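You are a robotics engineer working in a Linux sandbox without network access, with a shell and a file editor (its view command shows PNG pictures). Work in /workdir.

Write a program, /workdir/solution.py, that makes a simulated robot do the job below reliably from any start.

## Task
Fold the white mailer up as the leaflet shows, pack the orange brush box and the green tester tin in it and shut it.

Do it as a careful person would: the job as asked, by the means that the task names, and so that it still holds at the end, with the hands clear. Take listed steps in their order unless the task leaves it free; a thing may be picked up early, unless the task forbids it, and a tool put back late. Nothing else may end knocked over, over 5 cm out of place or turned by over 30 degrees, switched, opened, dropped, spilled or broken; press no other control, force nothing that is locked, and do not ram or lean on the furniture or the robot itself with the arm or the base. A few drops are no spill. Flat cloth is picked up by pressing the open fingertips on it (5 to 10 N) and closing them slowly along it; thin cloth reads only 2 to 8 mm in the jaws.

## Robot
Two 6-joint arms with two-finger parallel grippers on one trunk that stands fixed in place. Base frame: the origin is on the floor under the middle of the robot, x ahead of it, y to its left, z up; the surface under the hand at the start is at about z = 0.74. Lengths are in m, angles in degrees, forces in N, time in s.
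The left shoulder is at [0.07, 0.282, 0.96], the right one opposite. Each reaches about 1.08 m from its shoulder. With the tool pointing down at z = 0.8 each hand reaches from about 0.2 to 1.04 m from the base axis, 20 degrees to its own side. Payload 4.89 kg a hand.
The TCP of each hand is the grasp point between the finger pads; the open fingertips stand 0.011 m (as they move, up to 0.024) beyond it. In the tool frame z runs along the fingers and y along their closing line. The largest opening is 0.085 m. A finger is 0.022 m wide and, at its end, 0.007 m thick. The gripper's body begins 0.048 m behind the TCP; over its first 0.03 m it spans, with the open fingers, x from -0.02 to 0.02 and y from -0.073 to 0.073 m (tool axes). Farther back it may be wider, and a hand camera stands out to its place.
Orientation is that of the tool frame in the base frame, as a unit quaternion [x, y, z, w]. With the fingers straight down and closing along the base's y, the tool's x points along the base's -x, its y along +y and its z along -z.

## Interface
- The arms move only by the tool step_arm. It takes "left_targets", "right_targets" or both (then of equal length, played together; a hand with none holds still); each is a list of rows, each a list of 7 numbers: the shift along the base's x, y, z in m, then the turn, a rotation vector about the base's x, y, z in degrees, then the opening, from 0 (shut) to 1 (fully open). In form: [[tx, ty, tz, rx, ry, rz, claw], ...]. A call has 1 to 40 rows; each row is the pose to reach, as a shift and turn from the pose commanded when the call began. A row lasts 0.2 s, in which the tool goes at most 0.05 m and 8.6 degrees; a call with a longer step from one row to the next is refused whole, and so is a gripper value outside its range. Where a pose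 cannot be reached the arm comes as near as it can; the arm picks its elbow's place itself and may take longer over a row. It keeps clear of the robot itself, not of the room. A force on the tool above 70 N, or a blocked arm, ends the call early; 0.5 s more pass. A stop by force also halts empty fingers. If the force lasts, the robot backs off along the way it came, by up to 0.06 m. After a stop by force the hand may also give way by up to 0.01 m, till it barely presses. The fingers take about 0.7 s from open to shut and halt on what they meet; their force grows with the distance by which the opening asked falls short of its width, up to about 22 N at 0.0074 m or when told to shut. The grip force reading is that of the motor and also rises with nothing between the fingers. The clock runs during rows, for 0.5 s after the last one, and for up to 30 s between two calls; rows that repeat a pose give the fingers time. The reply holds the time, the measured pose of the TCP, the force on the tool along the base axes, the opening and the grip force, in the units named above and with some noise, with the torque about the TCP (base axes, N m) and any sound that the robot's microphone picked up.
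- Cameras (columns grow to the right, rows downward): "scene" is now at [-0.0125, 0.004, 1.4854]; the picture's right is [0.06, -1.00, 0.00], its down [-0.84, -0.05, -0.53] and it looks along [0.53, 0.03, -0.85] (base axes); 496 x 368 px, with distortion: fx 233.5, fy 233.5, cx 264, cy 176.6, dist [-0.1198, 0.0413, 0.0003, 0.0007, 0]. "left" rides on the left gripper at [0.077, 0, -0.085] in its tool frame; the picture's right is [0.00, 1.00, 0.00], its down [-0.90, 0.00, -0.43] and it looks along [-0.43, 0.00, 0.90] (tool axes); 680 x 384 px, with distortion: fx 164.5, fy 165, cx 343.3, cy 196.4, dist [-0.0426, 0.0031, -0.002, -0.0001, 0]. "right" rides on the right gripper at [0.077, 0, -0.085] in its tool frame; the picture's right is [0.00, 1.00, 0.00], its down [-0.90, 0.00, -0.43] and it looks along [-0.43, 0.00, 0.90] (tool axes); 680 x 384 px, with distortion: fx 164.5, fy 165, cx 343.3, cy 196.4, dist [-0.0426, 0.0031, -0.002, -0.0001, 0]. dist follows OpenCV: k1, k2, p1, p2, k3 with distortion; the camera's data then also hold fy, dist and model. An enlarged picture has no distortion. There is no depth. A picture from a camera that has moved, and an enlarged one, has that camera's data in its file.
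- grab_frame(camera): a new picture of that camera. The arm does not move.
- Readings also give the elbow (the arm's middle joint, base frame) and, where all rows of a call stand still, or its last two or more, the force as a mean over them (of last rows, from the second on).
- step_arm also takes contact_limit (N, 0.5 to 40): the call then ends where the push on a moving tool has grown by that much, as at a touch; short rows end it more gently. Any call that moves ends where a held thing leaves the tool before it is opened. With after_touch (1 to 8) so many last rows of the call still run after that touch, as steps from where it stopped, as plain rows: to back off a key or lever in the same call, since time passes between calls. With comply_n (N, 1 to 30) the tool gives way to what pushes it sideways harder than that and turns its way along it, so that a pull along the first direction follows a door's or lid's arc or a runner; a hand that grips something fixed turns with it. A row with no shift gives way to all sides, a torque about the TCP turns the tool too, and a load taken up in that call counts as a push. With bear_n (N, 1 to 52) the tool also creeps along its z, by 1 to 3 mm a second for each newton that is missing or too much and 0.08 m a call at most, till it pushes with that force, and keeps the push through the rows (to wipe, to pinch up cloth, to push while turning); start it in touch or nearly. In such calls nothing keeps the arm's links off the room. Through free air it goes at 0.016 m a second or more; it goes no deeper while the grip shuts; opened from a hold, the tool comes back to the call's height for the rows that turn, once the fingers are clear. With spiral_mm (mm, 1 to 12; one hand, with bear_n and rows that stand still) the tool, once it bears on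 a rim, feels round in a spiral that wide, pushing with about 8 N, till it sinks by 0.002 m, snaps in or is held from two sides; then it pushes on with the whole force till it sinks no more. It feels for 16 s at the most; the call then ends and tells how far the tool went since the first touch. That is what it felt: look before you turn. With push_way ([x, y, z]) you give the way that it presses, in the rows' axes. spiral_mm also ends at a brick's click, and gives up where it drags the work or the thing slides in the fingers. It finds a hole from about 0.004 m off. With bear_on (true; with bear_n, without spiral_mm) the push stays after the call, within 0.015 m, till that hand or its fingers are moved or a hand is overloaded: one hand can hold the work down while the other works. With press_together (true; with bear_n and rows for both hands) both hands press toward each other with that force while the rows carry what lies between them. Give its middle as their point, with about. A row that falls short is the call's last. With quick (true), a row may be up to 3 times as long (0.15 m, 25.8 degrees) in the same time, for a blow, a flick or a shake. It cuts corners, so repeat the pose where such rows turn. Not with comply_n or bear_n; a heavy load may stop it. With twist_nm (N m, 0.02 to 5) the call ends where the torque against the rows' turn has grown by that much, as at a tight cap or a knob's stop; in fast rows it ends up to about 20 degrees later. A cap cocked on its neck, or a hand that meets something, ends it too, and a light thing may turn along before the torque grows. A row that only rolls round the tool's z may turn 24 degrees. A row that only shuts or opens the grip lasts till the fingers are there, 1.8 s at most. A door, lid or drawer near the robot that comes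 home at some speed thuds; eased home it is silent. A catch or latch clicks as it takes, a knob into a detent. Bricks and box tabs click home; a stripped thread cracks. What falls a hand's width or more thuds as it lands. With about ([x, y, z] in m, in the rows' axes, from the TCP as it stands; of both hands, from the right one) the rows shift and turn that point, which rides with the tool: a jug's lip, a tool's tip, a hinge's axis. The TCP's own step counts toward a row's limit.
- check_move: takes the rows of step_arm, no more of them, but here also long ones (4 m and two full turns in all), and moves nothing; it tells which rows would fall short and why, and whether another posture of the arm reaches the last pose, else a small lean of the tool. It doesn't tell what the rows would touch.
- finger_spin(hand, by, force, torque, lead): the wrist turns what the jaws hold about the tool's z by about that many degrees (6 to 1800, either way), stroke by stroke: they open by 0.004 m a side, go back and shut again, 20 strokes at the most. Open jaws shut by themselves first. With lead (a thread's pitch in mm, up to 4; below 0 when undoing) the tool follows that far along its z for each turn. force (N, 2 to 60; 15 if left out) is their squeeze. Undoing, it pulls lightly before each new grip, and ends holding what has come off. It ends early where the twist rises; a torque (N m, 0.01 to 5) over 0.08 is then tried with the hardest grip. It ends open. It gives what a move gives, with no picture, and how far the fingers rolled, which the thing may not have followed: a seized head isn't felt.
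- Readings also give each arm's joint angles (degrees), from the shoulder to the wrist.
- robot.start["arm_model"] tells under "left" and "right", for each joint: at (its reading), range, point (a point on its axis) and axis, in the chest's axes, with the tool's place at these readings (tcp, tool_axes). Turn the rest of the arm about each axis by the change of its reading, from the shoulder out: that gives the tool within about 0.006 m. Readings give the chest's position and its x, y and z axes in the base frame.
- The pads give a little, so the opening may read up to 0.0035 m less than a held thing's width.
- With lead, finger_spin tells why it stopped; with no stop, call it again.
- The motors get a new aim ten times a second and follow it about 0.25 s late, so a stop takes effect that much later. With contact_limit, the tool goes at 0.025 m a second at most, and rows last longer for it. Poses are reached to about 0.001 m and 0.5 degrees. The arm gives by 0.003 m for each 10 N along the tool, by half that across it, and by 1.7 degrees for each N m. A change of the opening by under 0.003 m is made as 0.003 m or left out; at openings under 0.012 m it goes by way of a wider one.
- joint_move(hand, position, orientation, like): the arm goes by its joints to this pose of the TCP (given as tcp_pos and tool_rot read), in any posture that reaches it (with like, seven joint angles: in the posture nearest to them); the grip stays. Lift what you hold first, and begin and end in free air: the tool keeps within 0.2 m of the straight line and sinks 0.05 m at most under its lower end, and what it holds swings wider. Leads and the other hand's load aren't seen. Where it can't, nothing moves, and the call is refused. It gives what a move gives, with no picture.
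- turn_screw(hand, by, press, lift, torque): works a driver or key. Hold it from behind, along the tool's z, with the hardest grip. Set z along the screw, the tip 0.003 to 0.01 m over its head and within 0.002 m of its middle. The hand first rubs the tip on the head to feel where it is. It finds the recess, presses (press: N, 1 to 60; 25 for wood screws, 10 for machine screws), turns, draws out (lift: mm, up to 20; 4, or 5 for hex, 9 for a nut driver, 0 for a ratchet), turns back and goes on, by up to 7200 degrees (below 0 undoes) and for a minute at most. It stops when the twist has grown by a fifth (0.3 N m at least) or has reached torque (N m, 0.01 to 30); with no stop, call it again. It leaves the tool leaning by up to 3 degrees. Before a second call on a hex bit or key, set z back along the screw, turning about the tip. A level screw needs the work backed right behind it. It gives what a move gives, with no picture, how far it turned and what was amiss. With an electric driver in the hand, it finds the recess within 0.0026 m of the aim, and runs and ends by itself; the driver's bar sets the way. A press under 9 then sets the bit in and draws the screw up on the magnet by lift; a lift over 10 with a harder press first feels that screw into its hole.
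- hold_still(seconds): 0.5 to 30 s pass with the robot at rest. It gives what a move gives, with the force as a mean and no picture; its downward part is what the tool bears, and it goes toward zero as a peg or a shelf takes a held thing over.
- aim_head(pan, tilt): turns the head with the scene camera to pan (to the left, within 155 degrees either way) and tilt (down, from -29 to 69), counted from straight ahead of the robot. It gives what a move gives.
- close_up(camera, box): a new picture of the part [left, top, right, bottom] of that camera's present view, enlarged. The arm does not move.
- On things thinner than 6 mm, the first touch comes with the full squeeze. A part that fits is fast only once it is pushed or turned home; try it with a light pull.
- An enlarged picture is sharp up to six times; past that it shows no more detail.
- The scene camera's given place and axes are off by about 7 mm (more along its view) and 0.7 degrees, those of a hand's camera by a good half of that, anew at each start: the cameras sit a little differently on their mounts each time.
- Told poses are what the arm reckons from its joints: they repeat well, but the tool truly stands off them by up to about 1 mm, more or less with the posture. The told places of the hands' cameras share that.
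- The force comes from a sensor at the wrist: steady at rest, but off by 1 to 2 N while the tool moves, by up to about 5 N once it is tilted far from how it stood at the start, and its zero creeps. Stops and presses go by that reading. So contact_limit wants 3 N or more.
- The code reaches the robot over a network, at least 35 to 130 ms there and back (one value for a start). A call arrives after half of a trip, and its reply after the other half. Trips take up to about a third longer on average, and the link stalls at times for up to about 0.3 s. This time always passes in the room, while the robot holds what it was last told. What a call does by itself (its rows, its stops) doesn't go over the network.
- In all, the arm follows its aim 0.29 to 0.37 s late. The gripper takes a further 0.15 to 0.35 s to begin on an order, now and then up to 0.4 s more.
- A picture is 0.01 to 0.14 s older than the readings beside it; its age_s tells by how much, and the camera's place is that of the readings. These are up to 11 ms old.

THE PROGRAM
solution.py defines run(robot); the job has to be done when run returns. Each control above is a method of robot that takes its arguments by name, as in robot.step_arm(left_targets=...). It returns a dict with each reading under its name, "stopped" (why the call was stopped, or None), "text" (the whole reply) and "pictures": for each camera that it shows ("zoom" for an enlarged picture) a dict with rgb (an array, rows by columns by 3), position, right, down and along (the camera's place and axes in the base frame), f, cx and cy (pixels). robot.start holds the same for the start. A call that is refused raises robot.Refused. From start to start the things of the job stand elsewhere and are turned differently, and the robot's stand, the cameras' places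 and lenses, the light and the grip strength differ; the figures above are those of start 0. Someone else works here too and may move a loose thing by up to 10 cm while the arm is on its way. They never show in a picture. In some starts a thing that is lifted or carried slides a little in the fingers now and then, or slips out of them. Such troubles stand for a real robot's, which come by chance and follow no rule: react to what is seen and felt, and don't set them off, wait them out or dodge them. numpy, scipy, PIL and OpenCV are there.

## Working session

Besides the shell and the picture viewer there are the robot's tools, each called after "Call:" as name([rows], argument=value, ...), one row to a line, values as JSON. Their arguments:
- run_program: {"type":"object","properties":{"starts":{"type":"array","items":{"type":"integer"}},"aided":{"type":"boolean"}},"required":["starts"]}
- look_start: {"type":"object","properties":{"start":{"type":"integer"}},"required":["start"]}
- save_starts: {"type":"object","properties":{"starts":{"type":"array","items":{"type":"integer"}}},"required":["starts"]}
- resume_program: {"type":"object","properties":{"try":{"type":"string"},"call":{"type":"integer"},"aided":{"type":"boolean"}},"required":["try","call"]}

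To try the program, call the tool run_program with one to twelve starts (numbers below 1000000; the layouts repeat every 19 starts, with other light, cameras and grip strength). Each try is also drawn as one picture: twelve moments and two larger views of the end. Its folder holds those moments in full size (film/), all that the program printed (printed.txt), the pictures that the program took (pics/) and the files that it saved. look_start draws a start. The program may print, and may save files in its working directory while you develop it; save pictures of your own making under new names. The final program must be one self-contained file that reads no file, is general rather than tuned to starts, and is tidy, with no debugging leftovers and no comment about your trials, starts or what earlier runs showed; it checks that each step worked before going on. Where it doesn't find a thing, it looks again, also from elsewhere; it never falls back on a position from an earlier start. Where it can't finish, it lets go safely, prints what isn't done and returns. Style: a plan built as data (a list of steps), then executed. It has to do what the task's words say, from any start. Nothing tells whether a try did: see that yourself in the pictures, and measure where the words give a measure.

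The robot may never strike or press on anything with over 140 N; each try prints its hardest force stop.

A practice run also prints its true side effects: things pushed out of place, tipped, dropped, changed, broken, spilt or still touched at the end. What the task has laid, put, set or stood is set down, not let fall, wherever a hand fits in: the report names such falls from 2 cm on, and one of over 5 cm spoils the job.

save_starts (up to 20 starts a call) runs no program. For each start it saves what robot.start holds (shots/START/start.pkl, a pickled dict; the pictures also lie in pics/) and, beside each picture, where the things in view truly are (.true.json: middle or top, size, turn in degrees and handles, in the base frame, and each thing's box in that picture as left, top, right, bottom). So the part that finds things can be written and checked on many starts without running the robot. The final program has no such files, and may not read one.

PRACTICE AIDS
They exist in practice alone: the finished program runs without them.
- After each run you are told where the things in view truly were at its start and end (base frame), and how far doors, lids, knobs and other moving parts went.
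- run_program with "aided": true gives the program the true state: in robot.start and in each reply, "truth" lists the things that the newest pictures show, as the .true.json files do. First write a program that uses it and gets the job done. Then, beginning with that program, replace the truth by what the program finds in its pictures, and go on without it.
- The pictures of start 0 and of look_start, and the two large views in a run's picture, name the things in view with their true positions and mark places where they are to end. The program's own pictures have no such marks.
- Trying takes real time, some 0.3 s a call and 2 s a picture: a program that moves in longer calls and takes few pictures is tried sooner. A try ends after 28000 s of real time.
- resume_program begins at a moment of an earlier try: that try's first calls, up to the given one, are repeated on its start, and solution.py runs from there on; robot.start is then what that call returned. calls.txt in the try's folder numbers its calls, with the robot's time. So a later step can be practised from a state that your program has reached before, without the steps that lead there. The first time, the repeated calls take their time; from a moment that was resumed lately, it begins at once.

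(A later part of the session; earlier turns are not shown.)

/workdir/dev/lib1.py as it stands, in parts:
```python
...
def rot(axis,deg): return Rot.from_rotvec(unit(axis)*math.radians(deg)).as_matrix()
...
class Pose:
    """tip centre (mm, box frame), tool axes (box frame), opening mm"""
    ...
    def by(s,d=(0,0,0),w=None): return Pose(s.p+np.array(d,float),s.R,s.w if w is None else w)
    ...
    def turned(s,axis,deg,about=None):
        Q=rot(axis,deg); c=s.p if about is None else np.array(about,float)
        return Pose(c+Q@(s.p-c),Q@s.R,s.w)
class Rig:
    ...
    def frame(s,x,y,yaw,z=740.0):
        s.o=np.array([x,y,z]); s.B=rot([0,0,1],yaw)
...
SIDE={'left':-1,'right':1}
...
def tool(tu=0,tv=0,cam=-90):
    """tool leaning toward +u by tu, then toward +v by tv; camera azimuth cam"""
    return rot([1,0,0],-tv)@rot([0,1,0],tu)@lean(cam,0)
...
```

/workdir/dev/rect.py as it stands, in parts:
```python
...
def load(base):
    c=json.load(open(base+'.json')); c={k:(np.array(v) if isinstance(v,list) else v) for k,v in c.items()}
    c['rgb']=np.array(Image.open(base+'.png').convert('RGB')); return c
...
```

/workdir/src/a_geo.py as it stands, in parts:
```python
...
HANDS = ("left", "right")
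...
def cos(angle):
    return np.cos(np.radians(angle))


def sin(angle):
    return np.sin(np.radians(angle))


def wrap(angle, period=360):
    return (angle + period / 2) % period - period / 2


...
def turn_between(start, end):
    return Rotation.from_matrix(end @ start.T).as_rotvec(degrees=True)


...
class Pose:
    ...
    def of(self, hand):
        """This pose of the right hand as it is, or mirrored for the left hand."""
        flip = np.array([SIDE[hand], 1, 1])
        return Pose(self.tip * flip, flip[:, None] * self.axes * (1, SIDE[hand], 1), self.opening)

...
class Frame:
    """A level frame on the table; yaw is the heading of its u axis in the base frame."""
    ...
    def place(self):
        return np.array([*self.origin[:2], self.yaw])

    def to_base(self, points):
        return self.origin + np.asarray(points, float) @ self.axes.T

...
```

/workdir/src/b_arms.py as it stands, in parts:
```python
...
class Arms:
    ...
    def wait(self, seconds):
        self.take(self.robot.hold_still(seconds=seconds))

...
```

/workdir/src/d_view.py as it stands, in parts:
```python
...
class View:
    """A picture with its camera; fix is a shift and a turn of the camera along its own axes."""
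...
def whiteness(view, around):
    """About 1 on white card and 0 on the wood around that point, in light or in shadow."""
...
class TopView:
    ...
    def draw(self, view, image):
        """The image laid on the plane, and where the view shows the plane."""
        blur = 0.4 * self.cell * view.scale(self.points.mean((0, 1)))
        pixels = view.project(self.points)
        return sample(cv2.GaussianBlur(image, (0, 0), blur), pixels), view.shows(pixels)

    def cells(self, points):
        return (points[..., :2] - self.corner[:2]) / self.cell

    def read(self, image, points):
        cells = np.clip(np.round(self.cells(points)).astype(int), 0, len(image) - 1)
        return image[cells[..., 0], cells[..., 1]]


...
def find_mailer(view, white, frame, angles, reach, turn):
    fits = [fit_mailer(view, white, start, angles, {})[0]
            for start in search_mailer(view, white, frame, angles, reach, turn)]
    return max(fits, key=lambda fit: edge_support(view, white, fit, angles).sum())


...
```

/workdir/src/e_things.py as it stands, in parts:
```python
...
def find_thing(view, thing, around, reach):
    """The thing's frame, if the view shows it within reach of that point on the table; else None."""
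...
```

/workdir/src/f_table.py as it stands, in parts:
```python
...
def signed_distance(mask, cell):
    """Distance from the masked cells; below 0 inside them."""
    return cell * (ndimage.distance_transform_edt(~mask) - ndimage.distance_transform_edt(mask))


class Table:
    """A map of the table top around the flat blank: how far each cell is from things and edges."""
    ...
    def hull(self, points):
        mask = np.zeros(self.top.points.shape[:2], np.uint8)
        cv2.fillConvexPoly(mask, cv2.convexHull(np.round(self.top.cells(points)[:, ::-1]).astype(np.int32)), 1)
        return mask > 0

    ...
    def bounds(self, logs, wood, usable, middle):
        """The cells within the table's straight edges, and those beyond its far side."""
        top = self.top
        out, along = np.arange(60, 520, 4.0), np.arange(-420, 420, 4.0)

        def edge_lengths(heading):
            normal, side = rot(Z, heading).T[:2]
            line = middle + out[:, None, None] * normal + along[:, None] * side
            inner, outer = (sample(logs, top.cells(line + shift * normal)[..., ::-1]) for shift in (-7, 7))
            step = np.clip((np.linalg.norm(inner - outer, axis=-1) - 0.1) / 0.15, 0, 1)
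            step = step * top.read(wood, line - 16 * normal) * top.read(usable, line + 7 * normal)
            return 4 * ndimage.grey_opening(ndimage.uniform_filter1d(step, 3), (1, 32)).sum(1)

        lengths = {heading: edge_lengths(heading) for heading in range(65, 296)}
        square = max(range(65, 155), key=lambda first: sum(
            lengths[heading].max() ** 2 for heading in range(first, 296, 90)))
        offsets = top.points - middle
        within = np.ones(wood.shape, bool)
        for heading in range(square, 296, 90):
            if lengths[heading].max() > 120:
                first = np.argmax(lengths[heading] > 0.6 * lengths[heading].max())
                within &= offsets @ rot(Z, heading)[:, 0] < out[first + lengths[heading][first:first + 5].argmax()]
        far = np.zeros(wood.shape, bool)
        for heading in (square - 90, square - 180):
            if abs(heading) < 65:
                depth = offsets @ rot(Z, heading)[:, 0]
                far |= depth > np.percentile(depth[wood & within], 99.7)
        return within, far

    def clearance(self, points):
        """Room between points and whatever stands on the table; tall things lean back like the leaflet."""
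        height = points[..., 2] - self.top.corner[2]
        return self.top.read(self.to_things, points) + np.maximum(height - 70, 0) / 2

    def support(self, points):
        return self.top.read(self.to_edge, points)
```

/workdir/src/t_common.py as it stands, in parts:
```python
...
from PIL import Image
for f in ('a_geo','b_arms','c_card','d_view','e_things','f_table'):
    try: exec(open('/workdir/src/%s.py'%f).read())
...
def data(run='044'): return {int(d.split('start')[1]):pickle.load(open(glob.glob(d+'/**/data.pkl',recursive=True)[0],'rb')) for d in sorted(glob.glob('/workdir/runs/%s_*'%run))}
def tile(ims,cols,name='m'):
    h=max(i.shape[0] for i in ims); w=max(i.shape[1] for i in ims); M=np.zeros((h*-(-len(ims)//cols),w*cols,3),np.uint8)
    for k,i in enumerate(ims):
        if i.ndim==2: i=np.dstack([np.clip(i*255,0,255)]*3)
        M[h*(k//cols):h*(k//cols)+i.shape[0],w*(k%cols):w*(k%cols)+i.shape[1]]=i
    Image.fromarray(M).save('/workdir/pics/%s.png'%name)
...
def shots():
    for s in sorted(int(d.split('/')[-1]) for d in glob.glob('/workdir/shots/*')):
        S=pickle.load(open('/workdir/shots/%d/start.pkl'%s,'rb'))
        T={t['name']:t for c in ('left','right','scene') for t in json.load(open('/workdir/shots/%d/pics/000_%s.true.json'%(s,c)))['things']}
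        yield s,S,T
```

View /workdir/pics/m.png

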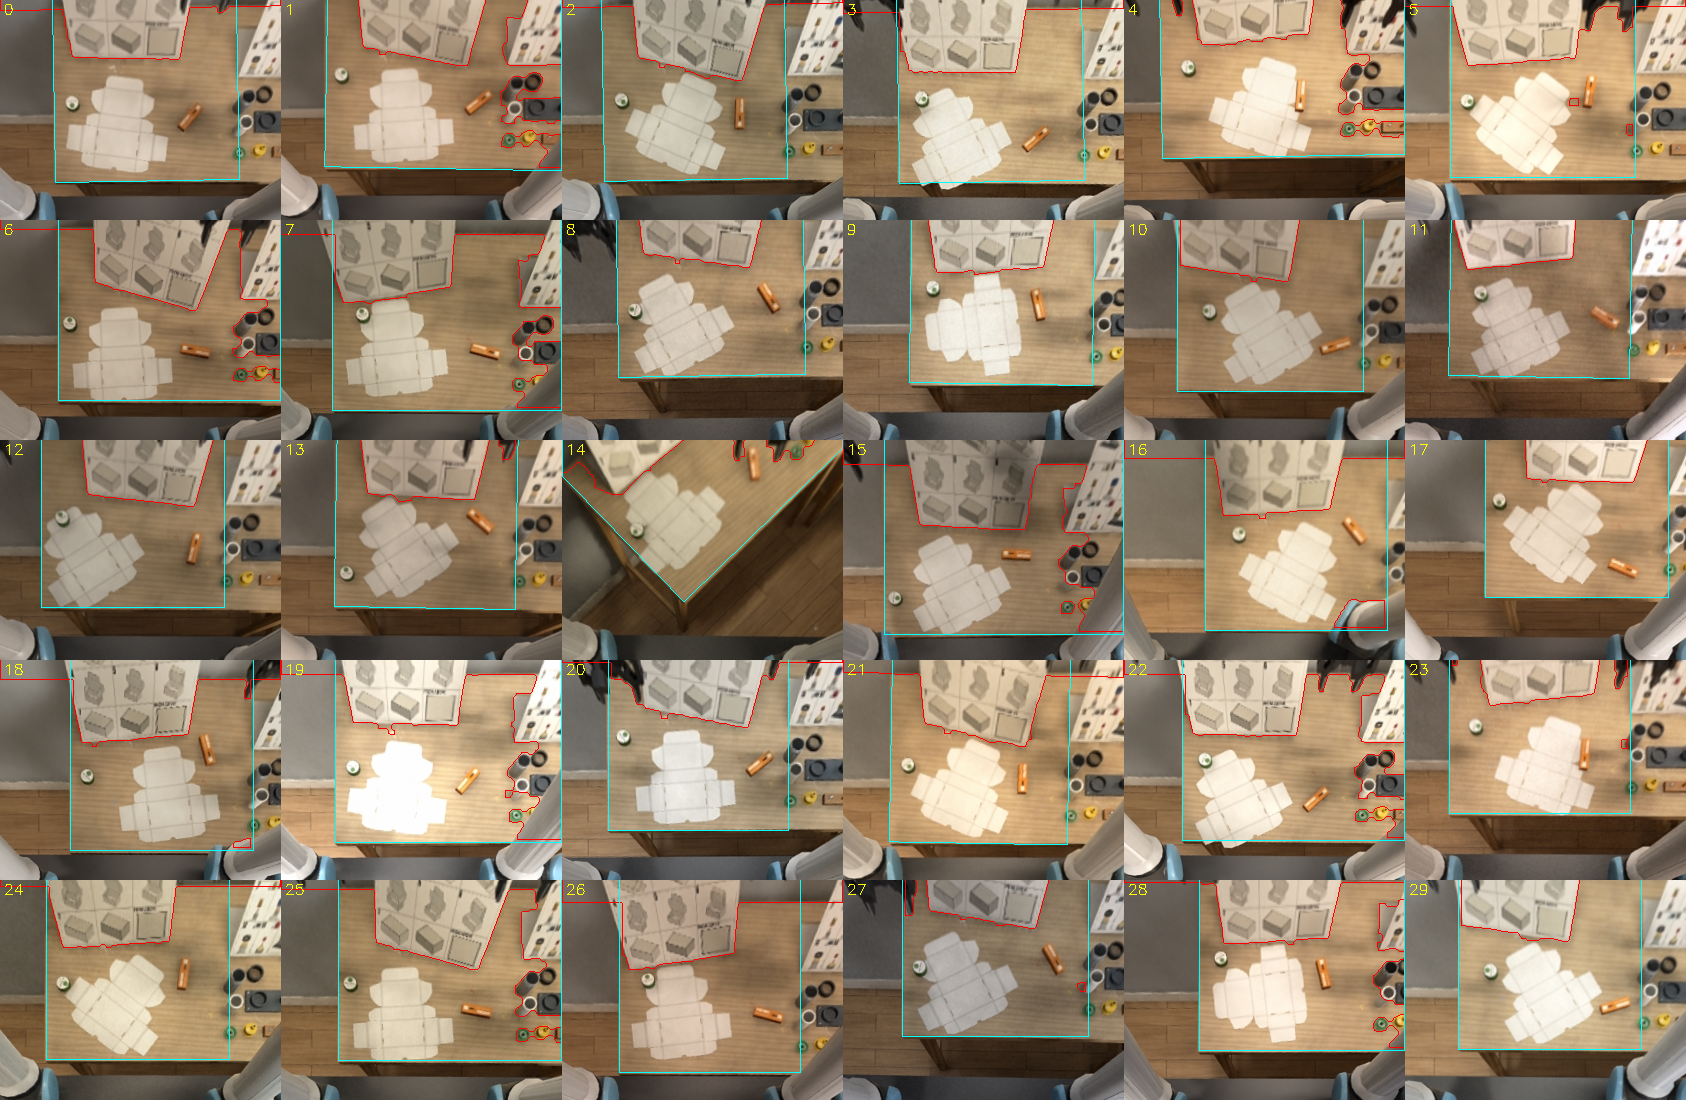

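View /workdir/start0/pics/000_scene.png

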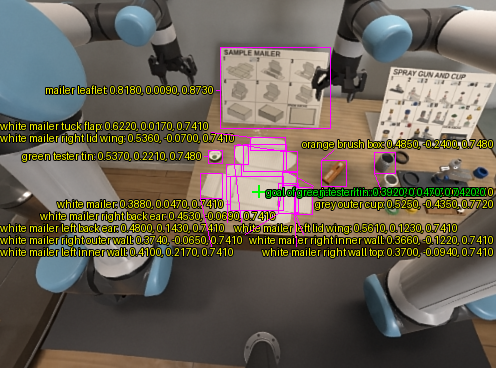

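```bash
cd /workdir/src; python3 - <<'E'
import re
s=open('f_table.py').read()
s=s.replace('''        lengths = {heading: edge_lengths(heading) for heading in range(65, 296)}
        square = max(range(65, 155), key=lambda first: sum(
            lengths[heading].max() ** 2 for heading in range(first, 296, 90)))''','''        lengths = {heading: edge_lengths(heading) for heading in range(65, 245)}
        square = max(range(65, 155), key=lambda left: lengths[left].max() ** 2 + lengths[left + 90].max() ** 2)''')
s=s.replace("for heading in range(square, 296, 90):","for heading in (square, square + 90):")
s=s.replace("The cells within the table's straight edges, and those beyond its far side.","The cells within the table's left and near edges, and those beyond its far side.")
open('f_table.py','w').write(s)
E
python3 - <<'E'
exec(open('/workdir/src/t_common.py').read())
D=data()[1]
for k in D: p=D[k][0]; print(k,p['rgb'].shape,round(p['f']),round(p['cx']),round(p['cy']),p['along'])
print(D['scene'][2].keys()); print([t for t in D['zoom'][1] if 'lid' in t['name'] or 'tin' in t['name']][:3])
S=pickle.load(open('/workdir/shots/1/start.pkl','rb')); print(S['arm_model']['left']); print(S.keys())
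E
cat /workdir/runs/019*/calls.txt | tail -3; ls -la --time-style=full-iso /workdir/runs/019*/ | head; grep -h "heard" /workdir/runs/03*/printed.txt | head
```

```text
scene (368, 496, 3) 290 264 177 [ 0.56  0.   -0.83]
wide (369, 496, 3) 399 229 176 [ 0.56  0.   -0.83]
zoom (369, 496, 3) 751 282 177 [ 0.56  0.   -0.83]
tight (369, 496, 3) 1411 305 86 [ 0.56  0.   -0.83]
('left', 0) (384, 680, 3) 164 343 196 [ 0.43  0.   -0.9 ]
('left', 1) (384, 680, 3) 164 343 196 [ 0.15 -0.4  -0.91]
('left', 2) (384, 680, 3) 164 343 196 [ 0.43  0.   -0.9 ]
('left', 3) (384, 680, 3) 164 343 196 [ 0.14  0.41 -0.9 ]
('right', 0) (384, 680, 3) 164 343 196 [ 0.43  0.   -0.9 ]
('right', 1) (384, 680, 3) 164 343 196 [ 0.15 -0.4  -0.91]
('right', 2) (384, 680, 3) 164 343 196 [ 0.43  0.   -0.9 ]
('right', 3) (384, 680, 3) 164 343 196 [ 0.15  0.41 -0.9 ]
zoom2 (369, 496, 3) 751 282 177 [ 0.56  0.   -0.83]
dict_keys(['stopped', 'text', 'taken'])
[{'name': 'green tester tin', 'centre': [0.65, 0.277, 0.748], 'size': [0.054, 0.054, 0.017], 'yaw': -140.0, 'tilt': 0, 'foot_top_z': [0.74, 0.757]}, {'name': 'yellow cup lid', 'centre': [0.405, -0.46, 0.758], 'size': [0.051, 0.051, 0.036], 'yaw': -90.0, 'tilt': 0, 'foot_top_z': [0.74, 0.776]}]
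{'at': [-10.52, 18.5, 0.0, 80.38, 98.86, 90.0, -10.51], 'range': [[-170.0, 170.0], [-95.0, 112.0], [0.0, 0.0], [2.0, 164.0], [-66.0, 273.0], [-170.0, 170.0], [-175.0, 175.0]], 'point': [[0.06, 0.42, 0.0], [0.0852, 0.2843, 0.0], [0.0852, 0.2843, 0.0], [0.1939, 0.4377, 0.403], [0.5747, 0.5084, 0.3426], [0.5978, 0.3836, 0.3426], [0.6961, 0.4018, 0.2425]], 'axis': [[0.0, 0.0, -1.0], [-0.1825, 0.9832, 0.0], [0.0, 0.0, 0.0], [-0.1825, 0.9832, 0.0], [0.1825, -0.9832, 0.0], [0.9832, 0.1825, -0.0002], [0.0002, 0.0, 1.0]], 'slides': [False, False, False, False, False, False, False], 'tcp': [0.6961, 0.4018, 0.1005], 'tool_axes': [[-1.0, -0.0002, 0.0002], [-0.0002, 1.0, 0.0], [-0.0002, 0.0, -1.0]]}
dict_keys(['stopped', 'text', 'time', 'left_tcp_pos', 'left_tool_rot', 'left_force', 'left_moment', 'left_opening', 'left_grasp_force', 'left_joint angles', 'left_elbow', 'right_tcp_pos', 'right_tool_rot', 'right_force', 'right_moment', 'right_opening', 'right_grasp_force', 'right_joint angles', 'right_elbow', 'chest position', 'chest axes', 'head pan, tilt', 'pictures', 'arm_model'])
56 139.8 s step_arm
57 140.7 s step_arm
58 140.8 s close_up
total 1452
drwxr-xr-x  4 agent agent    4096 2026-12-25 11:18:03.350356637 +0000 .
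drwxr-xr-x 50 agent agent    4096 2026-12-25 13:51:07.218692300 +0000 ..
-rw-r--r--  1 agent agent    1114 1970-01-01 00:00:00.000000000 +0000 calls.txt
drwxr-xr-x  2 agent agent    4096 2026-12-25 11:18:03.342356637 +0000 film
-rw-r--r--  1 agent agent 1443786 1970-01-01 00:00:00.000000000 +0000 film.png
drwxr-xr-x  2 agent agent    4096 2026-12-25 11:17:33.725101109 +0000 pics
-rw-r--r--  1 agent agent    1290 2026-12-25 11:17:33.730355554 +0000 printed.txt
-rw-r--r--  1 agent agent   13341 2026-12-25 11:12:07.102809247 +0000 solution.py
  ! heard: click, click
  ! heard: click, click
  ! heard: click, click
  ! heard: thud
```

```bash
cd /workdir/src; cat > g_poses.py <<'E'


# ---------------------------------------------------------------- poses at the mailer (of the right hand)

FRONT_CREASE, BACK_CREASE = np.array([0, -53.5, 0.8]), np.array([0, 53.5, 0.8])
INNER_FINGER = 1


def touching(axes, opening, point, normal, finger=0):
    """The pose whose fingertip lies against the face through point; finger is its side along the tool's y."""
    profile = [(9, 0, 0), (9, 7, 0), (11, 0, 2), (11, 7, 2), (7.5, 12.5, 7)]
    corners = np.array([[face * x, side * (opening / 2 + y), -z] for x, y, z in profile for face in (-1, 1)
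                        for side in ((finger,) if finger else (-1, 1))]) @ axes.T
    pad = axes[:, 1] * finger * opening / 2
    return Pose(point - pad + normal * (CARD / 2 - ((corners - pad) @ normal).min()), axes, opening)


def on_card(u, v, axes, opening):
    """The pose whose fingertips rest on card that lies flat."""
    return Pose([u, v, CARD + 11 * abs(axes[2, 0]) + (opening / 2 + 7) * abs(axes[2, 1])], axes, opening)


FLOOR_HOLD_BEHIND = on_card(5, 28, rot(Z, 60) @ tool(35, 0, 0), 50)
FLOOR_HOLD_BEFORE = on_card(20, -8, tool(0, -12), 70)
SIDE_HOLD = on_card(170, 0, tool(30, 0, 0), 60)
FRONT_EDGE = Pose([25, -120.7, 0], tool())
LID_WEDGE = Pose([45, 225, 12], tool(54, 0, 180))
SIDE_WEDGE = Pose([176, -3, 8.5], tool(50))
WALL_SEAT = Pose([83, -5, 58.5], tool(0, -12))
BACKSTOP = touching(rot(Z, 16) @ tool(60), 0, np.array([10, 53.5, 32]), V)
LID_PRESS = Pose([0, -30, 54], tool(), 60)


def front_grip(angle, boxed=False):
    """Astride the front wall as it stands at that angle; boxed, between the side walls."""
    pose = Pose([25, -53.5, 25], tool(15, 0, 0), 24) if boxed else Pose([35, -53.5, 22], tool(25, 0, 0), 30)
    return pose.turned(U, 90 - angle, FRONT_CREASE)


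def lid_grip(angle, height=130):
    return Pose([55, 53.5, height], tool(45, 0, 0), 44).turned(U, angle - 90, BACK_CREASE)


def lid_push(angle):
    """Behind the lid's far end, with the back wall at that angle."""
    along, inward = rot(U, angle).T[1:]
    gap = 10 * abs(cos(angle)) + 7.5 * sin(angle) + 13 * max(0, cos(angle))
    return Pose(BACK_CREASE + 45 * U + 170 * along - gap * inward - Z, LID_WEDGE.axes)


def ear_push(end, angle):
    """Outside the front ear (end -1) or the back ear (end 1), folded in by that angle."""
    along, outward = np.array([cos(angle), -end * sin(angle), 0]), np.array([sin(angle), end * cos(angle), 0])
    dodge = np.interp(angle, [60, 147], [0, 1]) * (end > 0)
    hinge = np.array([83.4, end * 54.3, 11 + 1.5 * dodge])
    return touching(tool(40, -20 * dodge), 0, hinge + np.interp(angle, [30, 80], [38, 34]) * along, outward)


def side_push(angle, opening=0):
    """Under the side panels as they rise, still in one plane, to that angle."""
    along, inward = rot(V, -angle).T[::2]
    return touching(tool(50, -np.interp(angle, [30, 90], [0, 10])), opening,
                    np.array([85.8, -3, 0.8]) + 92 * along, -inward, INNER_FINGER)


def side_roll(angle):
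    """One finger turns the inner wall over by that angle while the other backs the outer wall."""
    inward, along = rot(V, -angle).T[::2] * [[-1], [1]]
    point = (np.array([85.8, -3, 54.8]) + 4.8 * rot(V, -angle / 2)[:, 2]
             + np.interp(angle, [90, 150], [33, 44]) * along)
    lean = np.interp(angle, [30, 90, 125], [50, 30, 0])
    shut = touching(tool(lean, -10), 0, point, -inward, INNER_FINGER)
    opening = (87 - shut.tip[0]) / cos(lean) if angle >= 90 else 45
    return touching(shut.axes, opening, point, -inward, INNER_FINGER)


def wing_push(angle):
    """Outside the wing of the upright lid, folded in by that angle."""
    along, outward = np.array([cos(angle), -sin(angle), 0]), np.array([sin(angle), cos(angle), 0])
    axes = rot(Z, np.interp(angle, [0, 60, 150, 175], [12, 0, -35, -45])) @ tool(np.interp(angle, [120, 175], [50, 57]))
    return touching(axes, 0, np.array([77.5, 54, 90]) + 30 * along, outward)


def flap_push(angle):
    """Behind the flap of the upright lid, folded in by that angle."""
    outward, along = rot(U, angle).T[1:]
    return touching(tool(40, np.interp(angle, [0, 60], [15, 0])), 0, np.array([25, 53.5, 158.5]) + 34 * along, outward)


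def flap_tuck(lid, flap):
    """The near finger of the open hand on the flap, with lid and flap at these angles."""
    outward, along = rot(U, lid + flap).T[1:]
    crease = np.array([0, 53.5, 54]) + 104.5 * rot(U, lid)[:, 2]
    return touching(tool(0, 0, 0), 70, crease + 24 * along, outward, 1)


def thing_grip(thing):
    """The hand on a thing, in the frame that it has in the mailer."""
    return Pose([0, 0, 7], tool(0, -15), 80) if thing is TIN else Pose([0, 0, 6], tool(0, 0, 0), 62)


PACKED_AT = {BRUSH: np.array([0, -30, 0]), TIN: np.array([0, 21, 0])}
E
cat > h_layout.py <<'E'


# ---------------------------------------------------------------- where to work

def hand_balls(pose):
    """Middles and radii of balls that cover the hand and its wrist."""
    pad = pose.opening / 2
    balls = np.array([[0, side * y, -back, radius] for side in (-1, 1)
                      for y, back, radius in ((pad + 4, 10, 13), (pad + 12, 50, 22), (38, 95, 30))]
                     + [[80, 0, -128, 30], [-40, 0, -128, 25], [0, 0, -175, 42], [0, 0, -262, 65]])
    return pose.tip + balls[:, :3] @ pose.axes.T, balls[:, 3]


def lack(margins, wanted):
    """The cost of the least of these margins; it grows steeply as that falls below what is wanted."""
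    return np.maximum(wanted - margins.min(-1), 0) ** 2


def between(start, end, share):
    return Frame(*(start.place + share * (end.place - start.place)), start.origin[2])


def rectangle(half_width, near, far):
    return np.array([[u, v, 0] for u in (-half_width, half_width) for v in (near, far)])


def both_hands(*poses):
    return [(hand, pose.of(hand)) for hand in HANDS for pose in poses]


FLAT_WORK = [("left", pose.of("left")) for pose in (FLOOR_HOLD_BEHIND, LID_WEDGE, LID_WEDGE.by(u=85, v=8), lid_push(100))]
FLAT_WORK += [("right", pose) for pose in (FRONT_EDGE, front_grip(85), FLOOR_HOLD_BEFORE)]
BOX_WORK = both_hands(SIDE_WEDGE.by(u=45), side_push(60), side_roll(150), ear_push(-1, -25), ear_push(1, 150),
                      lid_grip(85).back(110), wing_push(-25), wing_push(172), flap_push(-25))
BOX_WORK += [("left", pose.of("left")) for pose in (lid_push(42), lid_push(150), BACKSTOP.by(u=80, v=25))]
BOX_WORK += [("right", SIDE_HOLD), ("right", flap_tuck(62, 108))]


class Layout:
    """Chooses where the blank is to lie, where the box is to stand and where the things can wait."""

    def __init__(self, table, blank, arm_model):
        self.table, self.blank = table, blank
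        self.shoulders = {hand: 1000 * np.array(arm_model[hand]["point"][0][:2]) for hand in HANDS}
        points = table.top.points[::2, ::2].reshape(-1, 1, 3)
        self.origins = points[(table.support(points) > 20) & (table.clearance(points) > 20)][:, None]
        self.box_spot = self.cheapest(self.box_cost, range(-120, -49, 5))
        self.flat_spot = self.cheapest(self.flat_cost, range(-115, -49, 5))

    def cheapest(self, cost, yaws):
        """The frame that costs least; cost is given frames with all origins at once."""
        best = []
        for yaw in yaws:
            many = Frame(0, 0, yaw, 0)
            many.origin = self.origins
            costs = cost(many)
            best.append((costs.min(), *self.origins[costs.argmin(), 0, :2], yaw))
        self.cost = min(best)[0]
        return Frame(*min(best)[1:], self.blank.origin[2])

    def reach_margins(self, frame, hand, pose):
        """How far the pose is from too near, from too far and from the robot's own body."""
        tcp, wrist = np.moveaxis(frame.to_base([pose.tcp, pose.tcp - 242 * pose.axes[:, 2]]), -2, 0)
        stretch = np.linalg.norm(wrist[..., :2] - self.shoulders[hand], axis=-1)
        return np.stack([stretch - 275, 790 - stretch, tcp[..., 0] - (175 if pose.axes[2, 2] < -0.99 else 225)], -1)

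    def work_cost(self, frame, work):
        middles, radii = (np.concatenate(part) for part in zip(*(hand_balls(pose) for _, pose in work)))
        reach = np.concatenate([self.reach_margins(frame, hand, pose) for hand, pose in work], -1)
        return lack(self.table.clearance(frame.to_base(middles)) - radii, 20) + lack(reach, 25)

    def distance(self, frame, other):
        return np.linalg.norm(frame.origin[:, 0] - other.origin, axis=-1)

    def box_cost(self, frame):
        feet = np.array([[-90, -60, 0], [-90, 60, 0], [90, -60, 0], [197, -48, 0], [197, 48, 0]])
        middle = Frame(480, 0, -90, self.blank.origin[2])
        return (self.work_cost(frame, BOX_WORK) + lack(self.table.support(frame.to_base(feet)), 15)
                + lack(self.table.clearance(frame.to_base(rectangle(200, -55, 55))), 20)
                + 0.3 * self.distance(frame, middle) + 0.1 * (frame.yaw + 90) ** 2)

    def flat_cost(self, frame):
        feet = np.array([[-70, -50, 0], [-70, 100, 0], [90, -50, 0], [197, -20, 0], [197, 48, 0]])
        return (self.work_cost(frame, FLAT_WORK) + lack(self.table.support(frame.to_base(feet)), 15)
                + lack(self.table.clearance(frame.to_base(FLAT_RIM)), 15)
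                + 0.2 * self.distance(frame, self.box_spot) + 0.1 * self.distance(frame, self.blank)
                + 0.03 * (frame.yaw - self.box_spot.yaw) ** 2)

    def slide_path(self, start):
        """Frames along which the flat blank comes to its spot without brushing anything."""
        count = math.ceil(max(abs(self.flat_spot.yaw - start.yaw) / 12,
                              np.linalg.norm(self.flat_spot.origin - start.origin) / 50))
        path = []
        for straight in (between(start, self.flat_spot, i / count) for i in range(1, count)):
            path.append(self.cheapest(lambda frame: (
                lack(self.table.clearance(frame.to_base(FLAT_RIM)), 10) + self.distance(frame, straight)
                + lack(self.table.support(frame.to_base(rectangle(45, -25, 60))), 15)), [straight.yaw]))
        return path + [self.flat_spot]

    def free_room(self, mailer, stage):
        """How far each cell is from all that the mailer and the hands will yet pass over."""
        shapes = [self.box_spot.to_base(rectangle(245, -50, 50)), self.box_spot.to_base(rectangle(175, -85, 260))]
        if stage == "flat":
            shapes += [frame.to_base(FLAT_RIM) for frame in (mailer, *self.slide_path(mailer))]
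            shapes += [self.flat_spot.to_base(rectangle(150, 190, 255)), self.flat_spot.to_base(rectangle(50, -140, 0))]
        carried = self.flat_spot if stage == "flat" else mailer
        shapes += [np.vstack([between(carried, self.box_spot, share).to_base(rectangle(200, -58, 58))
                              for share in (first, first + 0.25)]) for first in (0, 0.25, 0.5, 0.75)]
        return signed_distance(np.any([self.table.hull(shape) for shape in shapes], 0), self.table.top.cell)

    def grips(self, thing, frame):
        """The hands and their poses (in the thing's frame) that could take it."""
        turns = range(0, 360, 30) if thing is TIN else (0, 180)
        grips = [(hand, thing_grip(thing).of(hand).turned(Z, turn, 0 * Z)) for hand in HANDS for turn in turns]
        return [(hand, grip) for hand, grip in grips if self.camera_turn(frame, hand, grip) < 105]

    @staticmethod
    def camera_turn(frame, hand, grip):
        """How far the hand's camera is turned from the way that suits the wrist best."""
        camera = frame.axes @ grip.axes[:, 0]
        return abs(wrap(math.degrees(math.atan2(camera[1], camera[0])) - 180 - 30 * SIDE[hand]))

    def parking(self, thing, frame, hand, grip, room):
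        """The nearest frame out of the way to which that grip can take the thing."""
        def cost(spot):
            outline = spot.to_base(thing.outline)
            return (self.work_cost(spot, [(hand, grip)]) + 4 * lack(self.table.top.read(room, outline), 22)
                    + 4 * lack(self.table.support(outline), 18) + 4 * lack(self.table.clearance(outline), 20)
                    + self.distance(spot, frame) + abs(spot.yaw - frame.yaw))

        yaws = [frame.yaw + turn for turn in ((0,) if thing is TIN else range(-90, 91, 15))]
        return self.cheapest(cost, [yaw for yaw in yaws if self.camera_turn(Frame(0, 0, yaw, 0), hand, grip) < 105])
E
python3 - <<'E'
s=open('t_common.py').read()
s=s.replace("'f_table')","'f_table','g_poses','h_layout')")
open('t_common.py','w').write(s)
E
cat > t6.py <<'E'
from t_common import *
old={}
exec(open('/workdir/dev/lib1.py').read()+''.join(open('/workdir/dev/st%d.py'%i).read() for i in range(1,6)),old)
def cmp(n,a,b): print(n,round(np.linalg.norm(a.tip-b.p),2),round(np.linalg.norm(turn_between(a.axes,b.R)),2),round(a.opening-b.w,2),end=' | ')
for a in (-25,40,100,150):
    for f in (-1,1): cmp('ear',ear_push(f,a),old['ear_pose'](a,f))
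for a in (15,60,90): cmp('side',side_push(a,45),old['raise_pose'](a,45))
for a in (15,60,90,120,160,180): cmp('roll',side_roll(a),old['roll_pose'](a))
for a in (-25,60,172): cmp('wing',wing_push(a),old['wing_pose'](a))
for a in (-25,60,105): cmp('flap',flap_push(a),old['flap_pose'](a))
for a in ((0,50),(62,108)): cmp('shut',flap_tuck(*a),old['shut_pose'](*a))
cmp('bs',BACKSTOP.of('left'),old['backstop']('left')); cmp('lg',lid_grip(78),old['lid_grip']('right',78,44)); cmp('fg',front_grip(80).of('left'),old['wall_grip']('left',80,w=30))
print(np.linalg.norm(turn_between(FLOOR_HOLD_BEHIND.of('left').axes,old['lean'](120,35))),[lid_push(a).tip for a in (15,45,100,150)])
E
python3 t6.py
```

```text
ear 0.0 0.0 0.0 | ear 0.0 0.0 0.0 | ear 0.0 0.0 0.0 | ear 0.0 0.0 0.0 | ear 0.0 0.0 0.0 | ear 0.0 0.0 0.0 | ear 0.0 0.0 0.0 | ear 0.0 0.0 0.0 | side 0.0 0.0 0.0 | side 0.0 0.0 0.0 | side 0.0 0.0 0.0 | roll 0.0 0.0 0.0 | roll 0.0 0.0 0.0 | roll 0.0 0.0 0.0 | roll 0.0 0.0 0.0 | roll 0.0 0.0 0.0 | roll 0.0 0.0 0.0 | wing 0.0 0.0 0.0 | wing 0.0 0.0 0.0 | wing 0.0 0.0 0.0 | flap 0.0 0.0 0.0 | flap 0.0 0.0 0.0 | flap 0.0 0.0 0.0 | shut 0.0 0.0 0.0 | shut 0.0 0.0 0.0 | bs 0.0 0.0 0.0 | lg 0.0 0.0 0.0 | fg 0.0 0.0 0.0 | 1.7957689026637664e-14 [array([ 45. , 224. ,  20.5]), array([ 45. , 189. , 104.8]), array([ 45. ,  33. , 168.8]), array([ 45. , -87.5,  95.5])]
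```

```bash
cd /workdir/src; python3 - <<'E'
s=open('h_layout.py').read()
s=s.replace('''        self.box_spot = self.cheapest(self.box_cost, range(-120, -49, 5))
        self.flat_spot = self.cheapest(self.flat_cost, range(-115, -49, 5))
''','''        _, self.box_spot = self.cheapest(self.box_cost, range(-120, -49, 5))
        _, self.flat_spot = self.cheapest(self.flat_cost, range(-115, -49, 5))
''')
s=s.replace('''        """The frame that costs least; cost is given frames with all origins at once."""''','''        """The least cost and its frame; cost is given frames that hold all origins at once."""''')
s=s.replace('''        self.cost = min(best)[0]
        return Frame(*min(best)[1:], self.blank.origin[2])''','''        return min(best)[0], Frame(*min(best)[1:], self.blank.origin[2])''')
s=s.replace("[straight.yaw]))","[straight.yaw])[1])")
i=s.index('    def grips(')
s=s[:i]+'''    @staticmethod
    def camera_turn(frame, hand, grip):
        """How far the hand's camera is turned from the way that suits the wrist best."""
        camera = frame.axes @ grip.axes[:, 0]
        return abs(wrap(math.degrees(math.atan2(camera[1], camera[0])) - 180 - 25 * SIDE[hand]))

    def best_grip(self, thing, frame, hand):
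        """The cost and the pose, in the thing's frame, of this hand's easiest way to take it."""
        grips = [thing_grip(thing).of(hand).turned(Z, turn, 0 * Z) for turn in range(0, 360, 30 if thing is TIN else 180)]
        costs = [self.work_cost(frame, [(hand, grip)]) + (self.camera_turn(frame, hand, grip) / 30) ** 4 for grip in grips]
        return min(costs), grips[np.argmin(costs)]

    def parking(self, thing, frame, room):
        """The hand that is to take the thing out of the way, and the nearest frame that will do."""
        choices = []
        for hand in HANDS:
            taking, grip = self.best_grip(thing, frame, hand)

            def cost(spot):
                outline = spot.to_base(thing.outline)
                return (self.work_cost(spot, [(hand, grip)]) + (self.camera_turn(spot, hand, grip) / 30) ** 4
                        + 4 * lack(self.table.top.read(room, outline), 22) + 4 * lack(self.table.support(outline), 18)
                        + 4 * lack(self.table.clearance(outline), 20) + self.distance(spot, frame))

            setting, spot = self.cheapest(cost, frame.yaw + np.array([0] if thing is TIN else range(-90, 91, 15)))
            choices.append((taking + setting, hand, spot))
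        return min(choices)[1:]
'''
open('h_layout.py','w').write(s)
E
cat > t7.py <<'E'
from t_common import *
import sys,os
from multiprocessing import Pool
sel=eval(sys.argv[1])
def one(a):
    s,S,T=a
    f='cache_%d.pkl'%s
    v=View(S['pictures']['scene'])
    if os.path.exists(f): F,th,M=pickle.load(open(f,'rb')); th=dict(zip((TIN,BRUSH),th))
    else:
        F0=Frame(470,-40,-90,740); w=whiteness(v,F0.origin); F=find_mailer(v,w,F0,{},340,180)
        th={t:find_thing(v,t,np.array([520,-40,740.]),480) for t in (TIN,BRUSH)}; M=Table(v,F,th); pickle.dump((F,list(th.values()),M),open(f,'wb'))
    t0=time.time(); L=Layout(M,F,S['arm_model']); t1=time.time()
    im=cv2.resize(M.top.draw(v,v.rgb)[0].astype(np.uint8),None,fx=1.5,fy=1.5)
    def poly(P,col):
        cv2.polylines(im,[np.round((M.top.cells(P)[:,::-1]+.17)*1.5*16).astype(np.int32)],True,col,1,cv2.LINE_AA,4)
    room=L.free_room(F,'flat')
    for mask,col in ((M.to_things<0,(255,0,0)),(M.to_edge>0,(0,255,255)),(room<0,(255,255,0))):
        cv2.drawContours(im,cv2.findContours(cv2.resize(mask.astype(np.uint8),None,fx=1.5,fy=1.5),cv2.RETR_LIST,cv2.CHAIN_APPROX_NONE)[0],-1,col,1)
    O=np.array([[-83,-107,0],[83,-107,0],[130,-90,0],[130,-54,0],[196,-50,0],[196,50,0],[130,54,0],[122,190,0],[70,259,0],[-70,259,0],[-122,190,0],[-130,54,0],[-196,50,0],[-196,-50,0],[-130,-54,0],[-130,-90,0]])
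    poly(L.flat_spot.to_base(O),(0,0,255)); poly(L.box_spot.to_base(rectangle(86,-54,54)[[0,1,3,2]]),(255,0,255))
    o='%2d blank %s A %s %.0f C %s %.0f n%d'%(s,F.place.round(),L.flat_spot.place,L.cheapest(L.flat_cost,[L.flat_spot.yaw])[0],L.box_spot.place,L.cheapest(L.box_cost,[L.box_spot.yaw])[0],len(L.slide_path(F)))
    for t,fr in th.items():
        if M.top.read(room,fr.to_base(t.outline)).min()<8:
            h,sp=L.parking(t,fr,room); P=sp.to_base(t.outline); poly(P[cv2.convexHull(P[:,:2].astype(np.float32),returnPoints=False)[:,0]],(0,160,0)); o+=' %s:%s %.0f'%(t.name[:3],h[0],np.linalg.norm(sp.origin-fr.origin))
    im=np.ascontiguousarray(im[::-1,::-1][75:360,30:380]); cv2.putText(im,str(s),(3,14),0,.5,(255,255,0),1)
    return im,o+' %.0fs %.0fs'%(t1-t0,time.time()-t1),(s,L.flat_spot.place,L.box_spot.place)
with Pool(4) as p: R=p.map(one,[a for a in shots() if a[0] in sel],1)
for r in R: print(r[1])
pickle.dump([r[2] for r in R],open('spots.pkl','wb'))
tile([r[0] for r in R],5)
E
nproc; time OMP_NUM_THREADS=1 python3 t7.py "range(19)"
```

```text
2
 0 blank [390.  52. -97.] A [424.  40. -85.] 17 C [488.  32. -90.] 10 n2 gre:l 53 ora:r 18 2s 1s
 1 blank [424.  31. -86.] A [448.  72. -90.] 5 C [448.  72. -90.] 24 n1 gre:l 21 2s 0s
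 2 blank [ 403.   68. -113.] A [416.  88. -85.] 16 C [480.  96. -90.] 29 n3 gre:l 86 2s 0s
 3 blank [346.  47. -64.] A [384.  40. -80.] 17 C [448.  32. -85.] 16 n2 gre:l 387 2s 0s
 4 blank [ 465.  -19. -108.] A [456.  24. -90.] 7 C [ 456.   24. -100.] 20 n2 ora:r 56 2s 0s
 5 blank [ 422.   76. -127.] A [416.  64. -80.] 12 C [432.  64. -95.] 27 n4 gre:l 32 2s 0s
 6 blank [349.  31. -87.] A [392.  40. -90.] 22 C [480.  40. -90.] 12 n1 gre:l 247 ora:r 2 2s 0s
 7 blank [374.  58. -84.] A [344.  32. -80.] 21 C [392.  40. -95.] 220 n1 gre:l 82 3s 0s
 8 blank [483.  35. -62.] A [488.  16. -90.] 2 C [488.  16. -90.] 5 n3 gre:l 112 2s 0s
 9 blank [541. -73.   7.] A [464.   0. -80.] 15 C [472.   0. -90.] 2 n8 gre:l 97 2s 1s
10 blank [452. -73. -59.] A [432.  -8. -90.] 17 C [472.  16. -95.] 9 n3 gre:l 57 3s 0s
11 blank [469.  60. -64.] A [432.  16. -95.] 12 C [ 456.    8. -100.] 18 n3 gre:l 66 2s 0s
12 blank [439. 137. -57.] A [448.  72. -85.] 7 C [448.  72. -90.] 24 n3 gre:l 74 2s 1s
13 blank [481.   0. -56.] A [440.  16. -85.] 16 C [496.  32. -85.] 13 n3 gre:r 62 2s 0s
14 blank [601.  41. -45.] A [504.  40. -70.] 24 C [536.  56. -85.] 27 n3 gre:l 120 2s 0s
15 blank [324.  46. -63.] A [336. 144. -90.] 39 C [472. 192. -90.] 58 n3 gre:r 457 2s 1s
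16 blank [ 374. -132. -118.] A [368. -40. -80.] 26 C [440.   0. -85.] 14 n4 gre:r 377 1s 0s
17 blank [ 541.  -58. -127.] A [480.   0. -90.] 8 C [480.   0. -90.] 0 n4 gre:l 87 1s 0s
18 blank [ 350. -156.  -83.] A [344. -64. -80.] 24 C [408. -32. -85.] 38 n2 gre:l 31 1s 0s
real	0m42.981s
user	1m21.144s
sys	0m2.719s
```

View /workdir/pics/m.png

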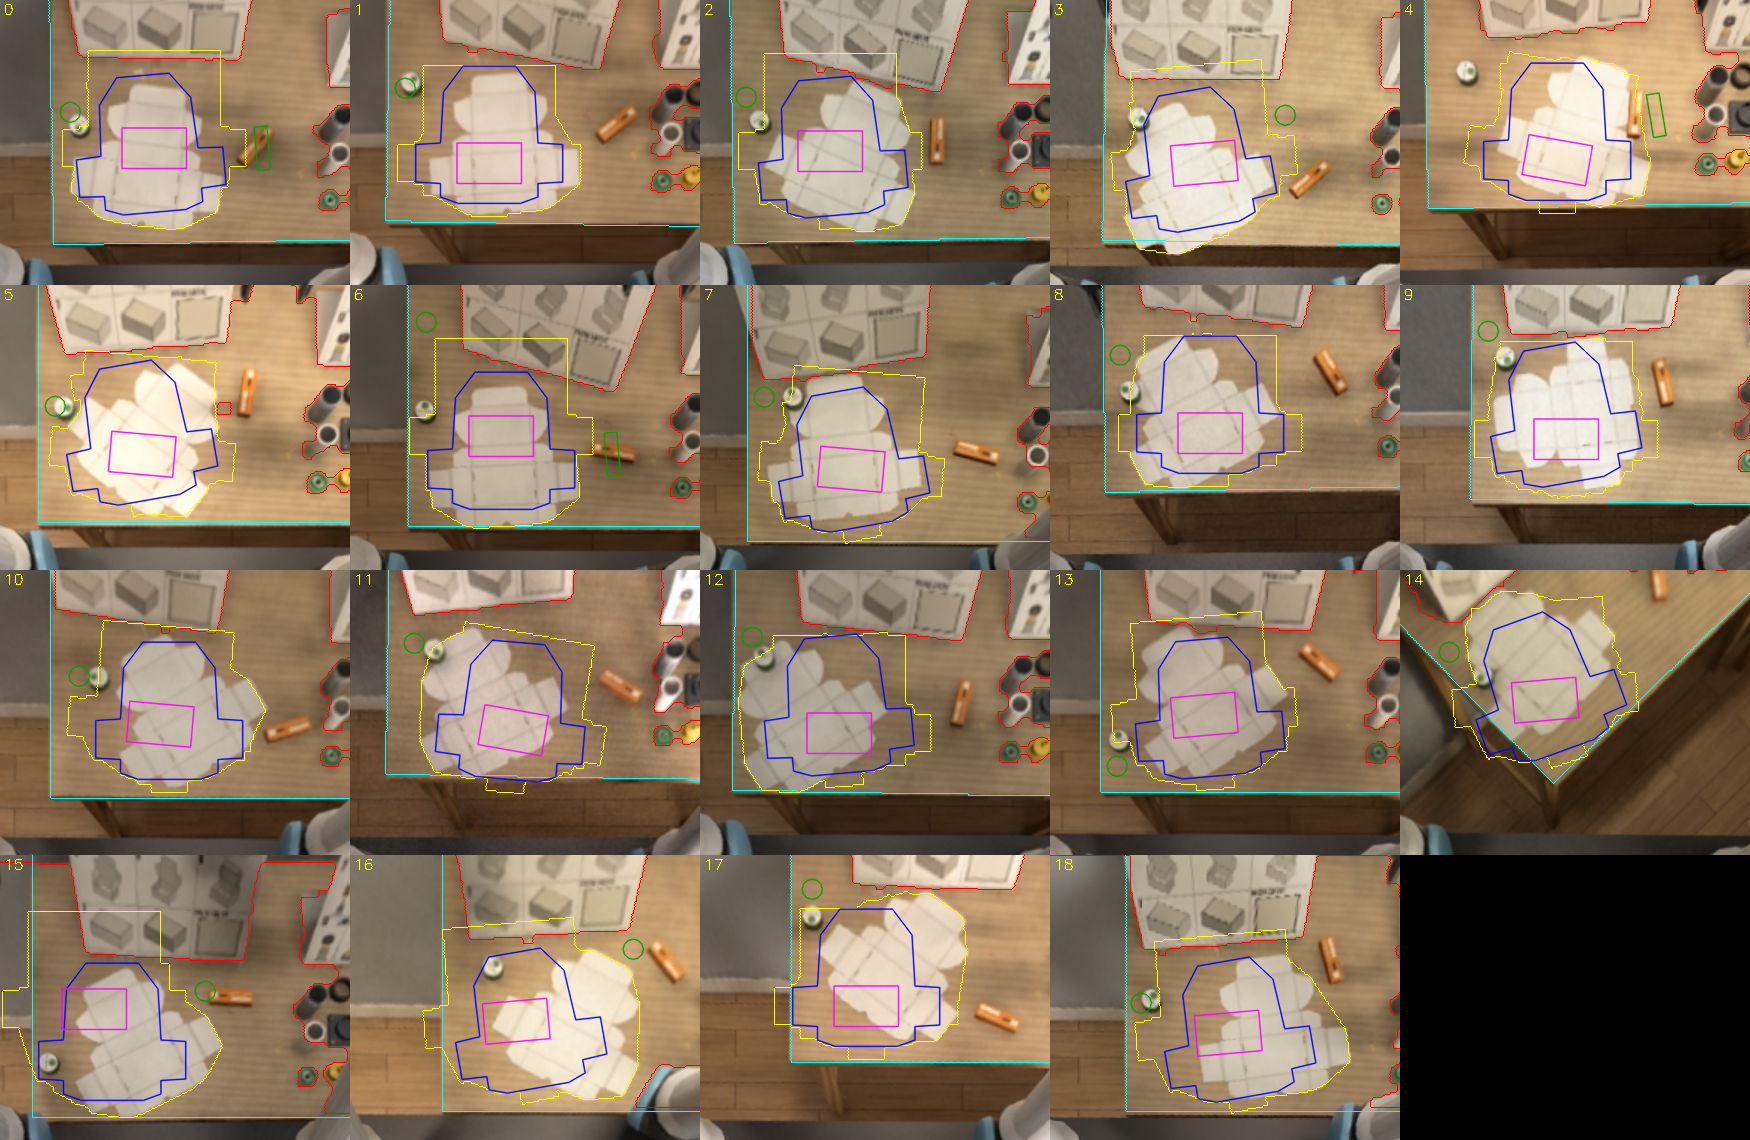

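```bash
cd /workdir/src; python3 - <<'E'
s=open('f_table.py').read()
s=s.replace('''        height = points[..., 2] - self.top.corner[2]
        return self.top.read(self.to_things, points) + np.maximum(height - 70, 0) / 2''','''        return self.top.read(self.to_things, points) + 0.45 * (points[..., 2] - self.top.corner[2])''')
open('f_table.py','w').write(s)
E
cat > t8.py <<'E'
from t_common import *
old={}
exec(open('/workdir/dev/coll.py').read(),old)
def near(P,A,lim=3,skip=()): return old['near'](old['Pose'](P.tip,P.axes,P.opening),A,lim,skip)
def lp(angle,u,r,lean,k):
    along, inward = rot(U, angle).T[1:]
    gap = 10 * abs(cos(angle)) + 7.5 * sin(angle) + k * max(0, cos(angle))
    return Pose(BACK_CREASE + u * U + r * along - gap * inward - Z, tool(lean,0,180))
if __name__=='__main__':
  for u,r,lean,k in ((45,170,65,13),(54,174,58,12),(56,174,54,13)):
    print(u,r,lean)
    for a in (15,30,45,60,75,90,120,135,150): print('  ',a,near(lp(a,u,r,lean,k),{'back':a,'front':85},2.5))
E
python3 t8.py
```

```text
45 170 65
   15 pad+/tuck 0.0 link+/tuck 1.4 pad-/tuck -0.6 link-/Rwing -0.8
   30 pad+/tuck 1.9 link+/tuck 1.2 pad-/tuck -0.8 link-/Rwing 0.6
   45 pad-/tuck -0.7
   60 pad-/tuck -0.7
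   75 tip-/tuck 2.4 pad-/tuck -0.8
   90 tip-/lid 0.7 tip-/tuck -0.3 pad-/tuck -0.3
   120 tip-/tuck -0.4 pad-/tuck -0.8
   135 tip-/tuck -0.5 pad-/tuck -0.7
   150 tip-/tuck -0.7 pad-/tuck 1.2
54 174 58
   15 pad+/tuck 0.0 pad-/tuck -0.8
   30 pad+/tuck 1.4 pad-/tuck -0.6
   45 pad-/tuck -0.6
   60 pad-/tuck -0.7
   75 tip-/tuck 2.1 pad-/tuck -0.8
   90 tip-/tuck -0.3 pad-/tuck -0.3
   120 tip-/tuck -0.0 pad-/tuck -0.7
   135 tip-/tuck 0.1 pad-/tuck 0.2
   150 tip-/tuck 0.1 pad-/tuck 2.2
56 174 54
   15 pad+/tuck -0.2 pad-/tuck -0.8
   30 pad+/tuck 1.5 pad-/tuck -0.8
   45 pad-/tuck -0.6
   60 pad-/tuck -0.7
   75 tip-/tuck 2.4 pad-/tuck -0.8
   90 tip-/tuck -0.3 pad-/tuck -0.3
   120 tip-/tuck 0.3 pad-/tuck -0.7
   135 tip-/tuck 0.5 pad-/tuck 0.6
   150 tip-/tuck 0.6
```

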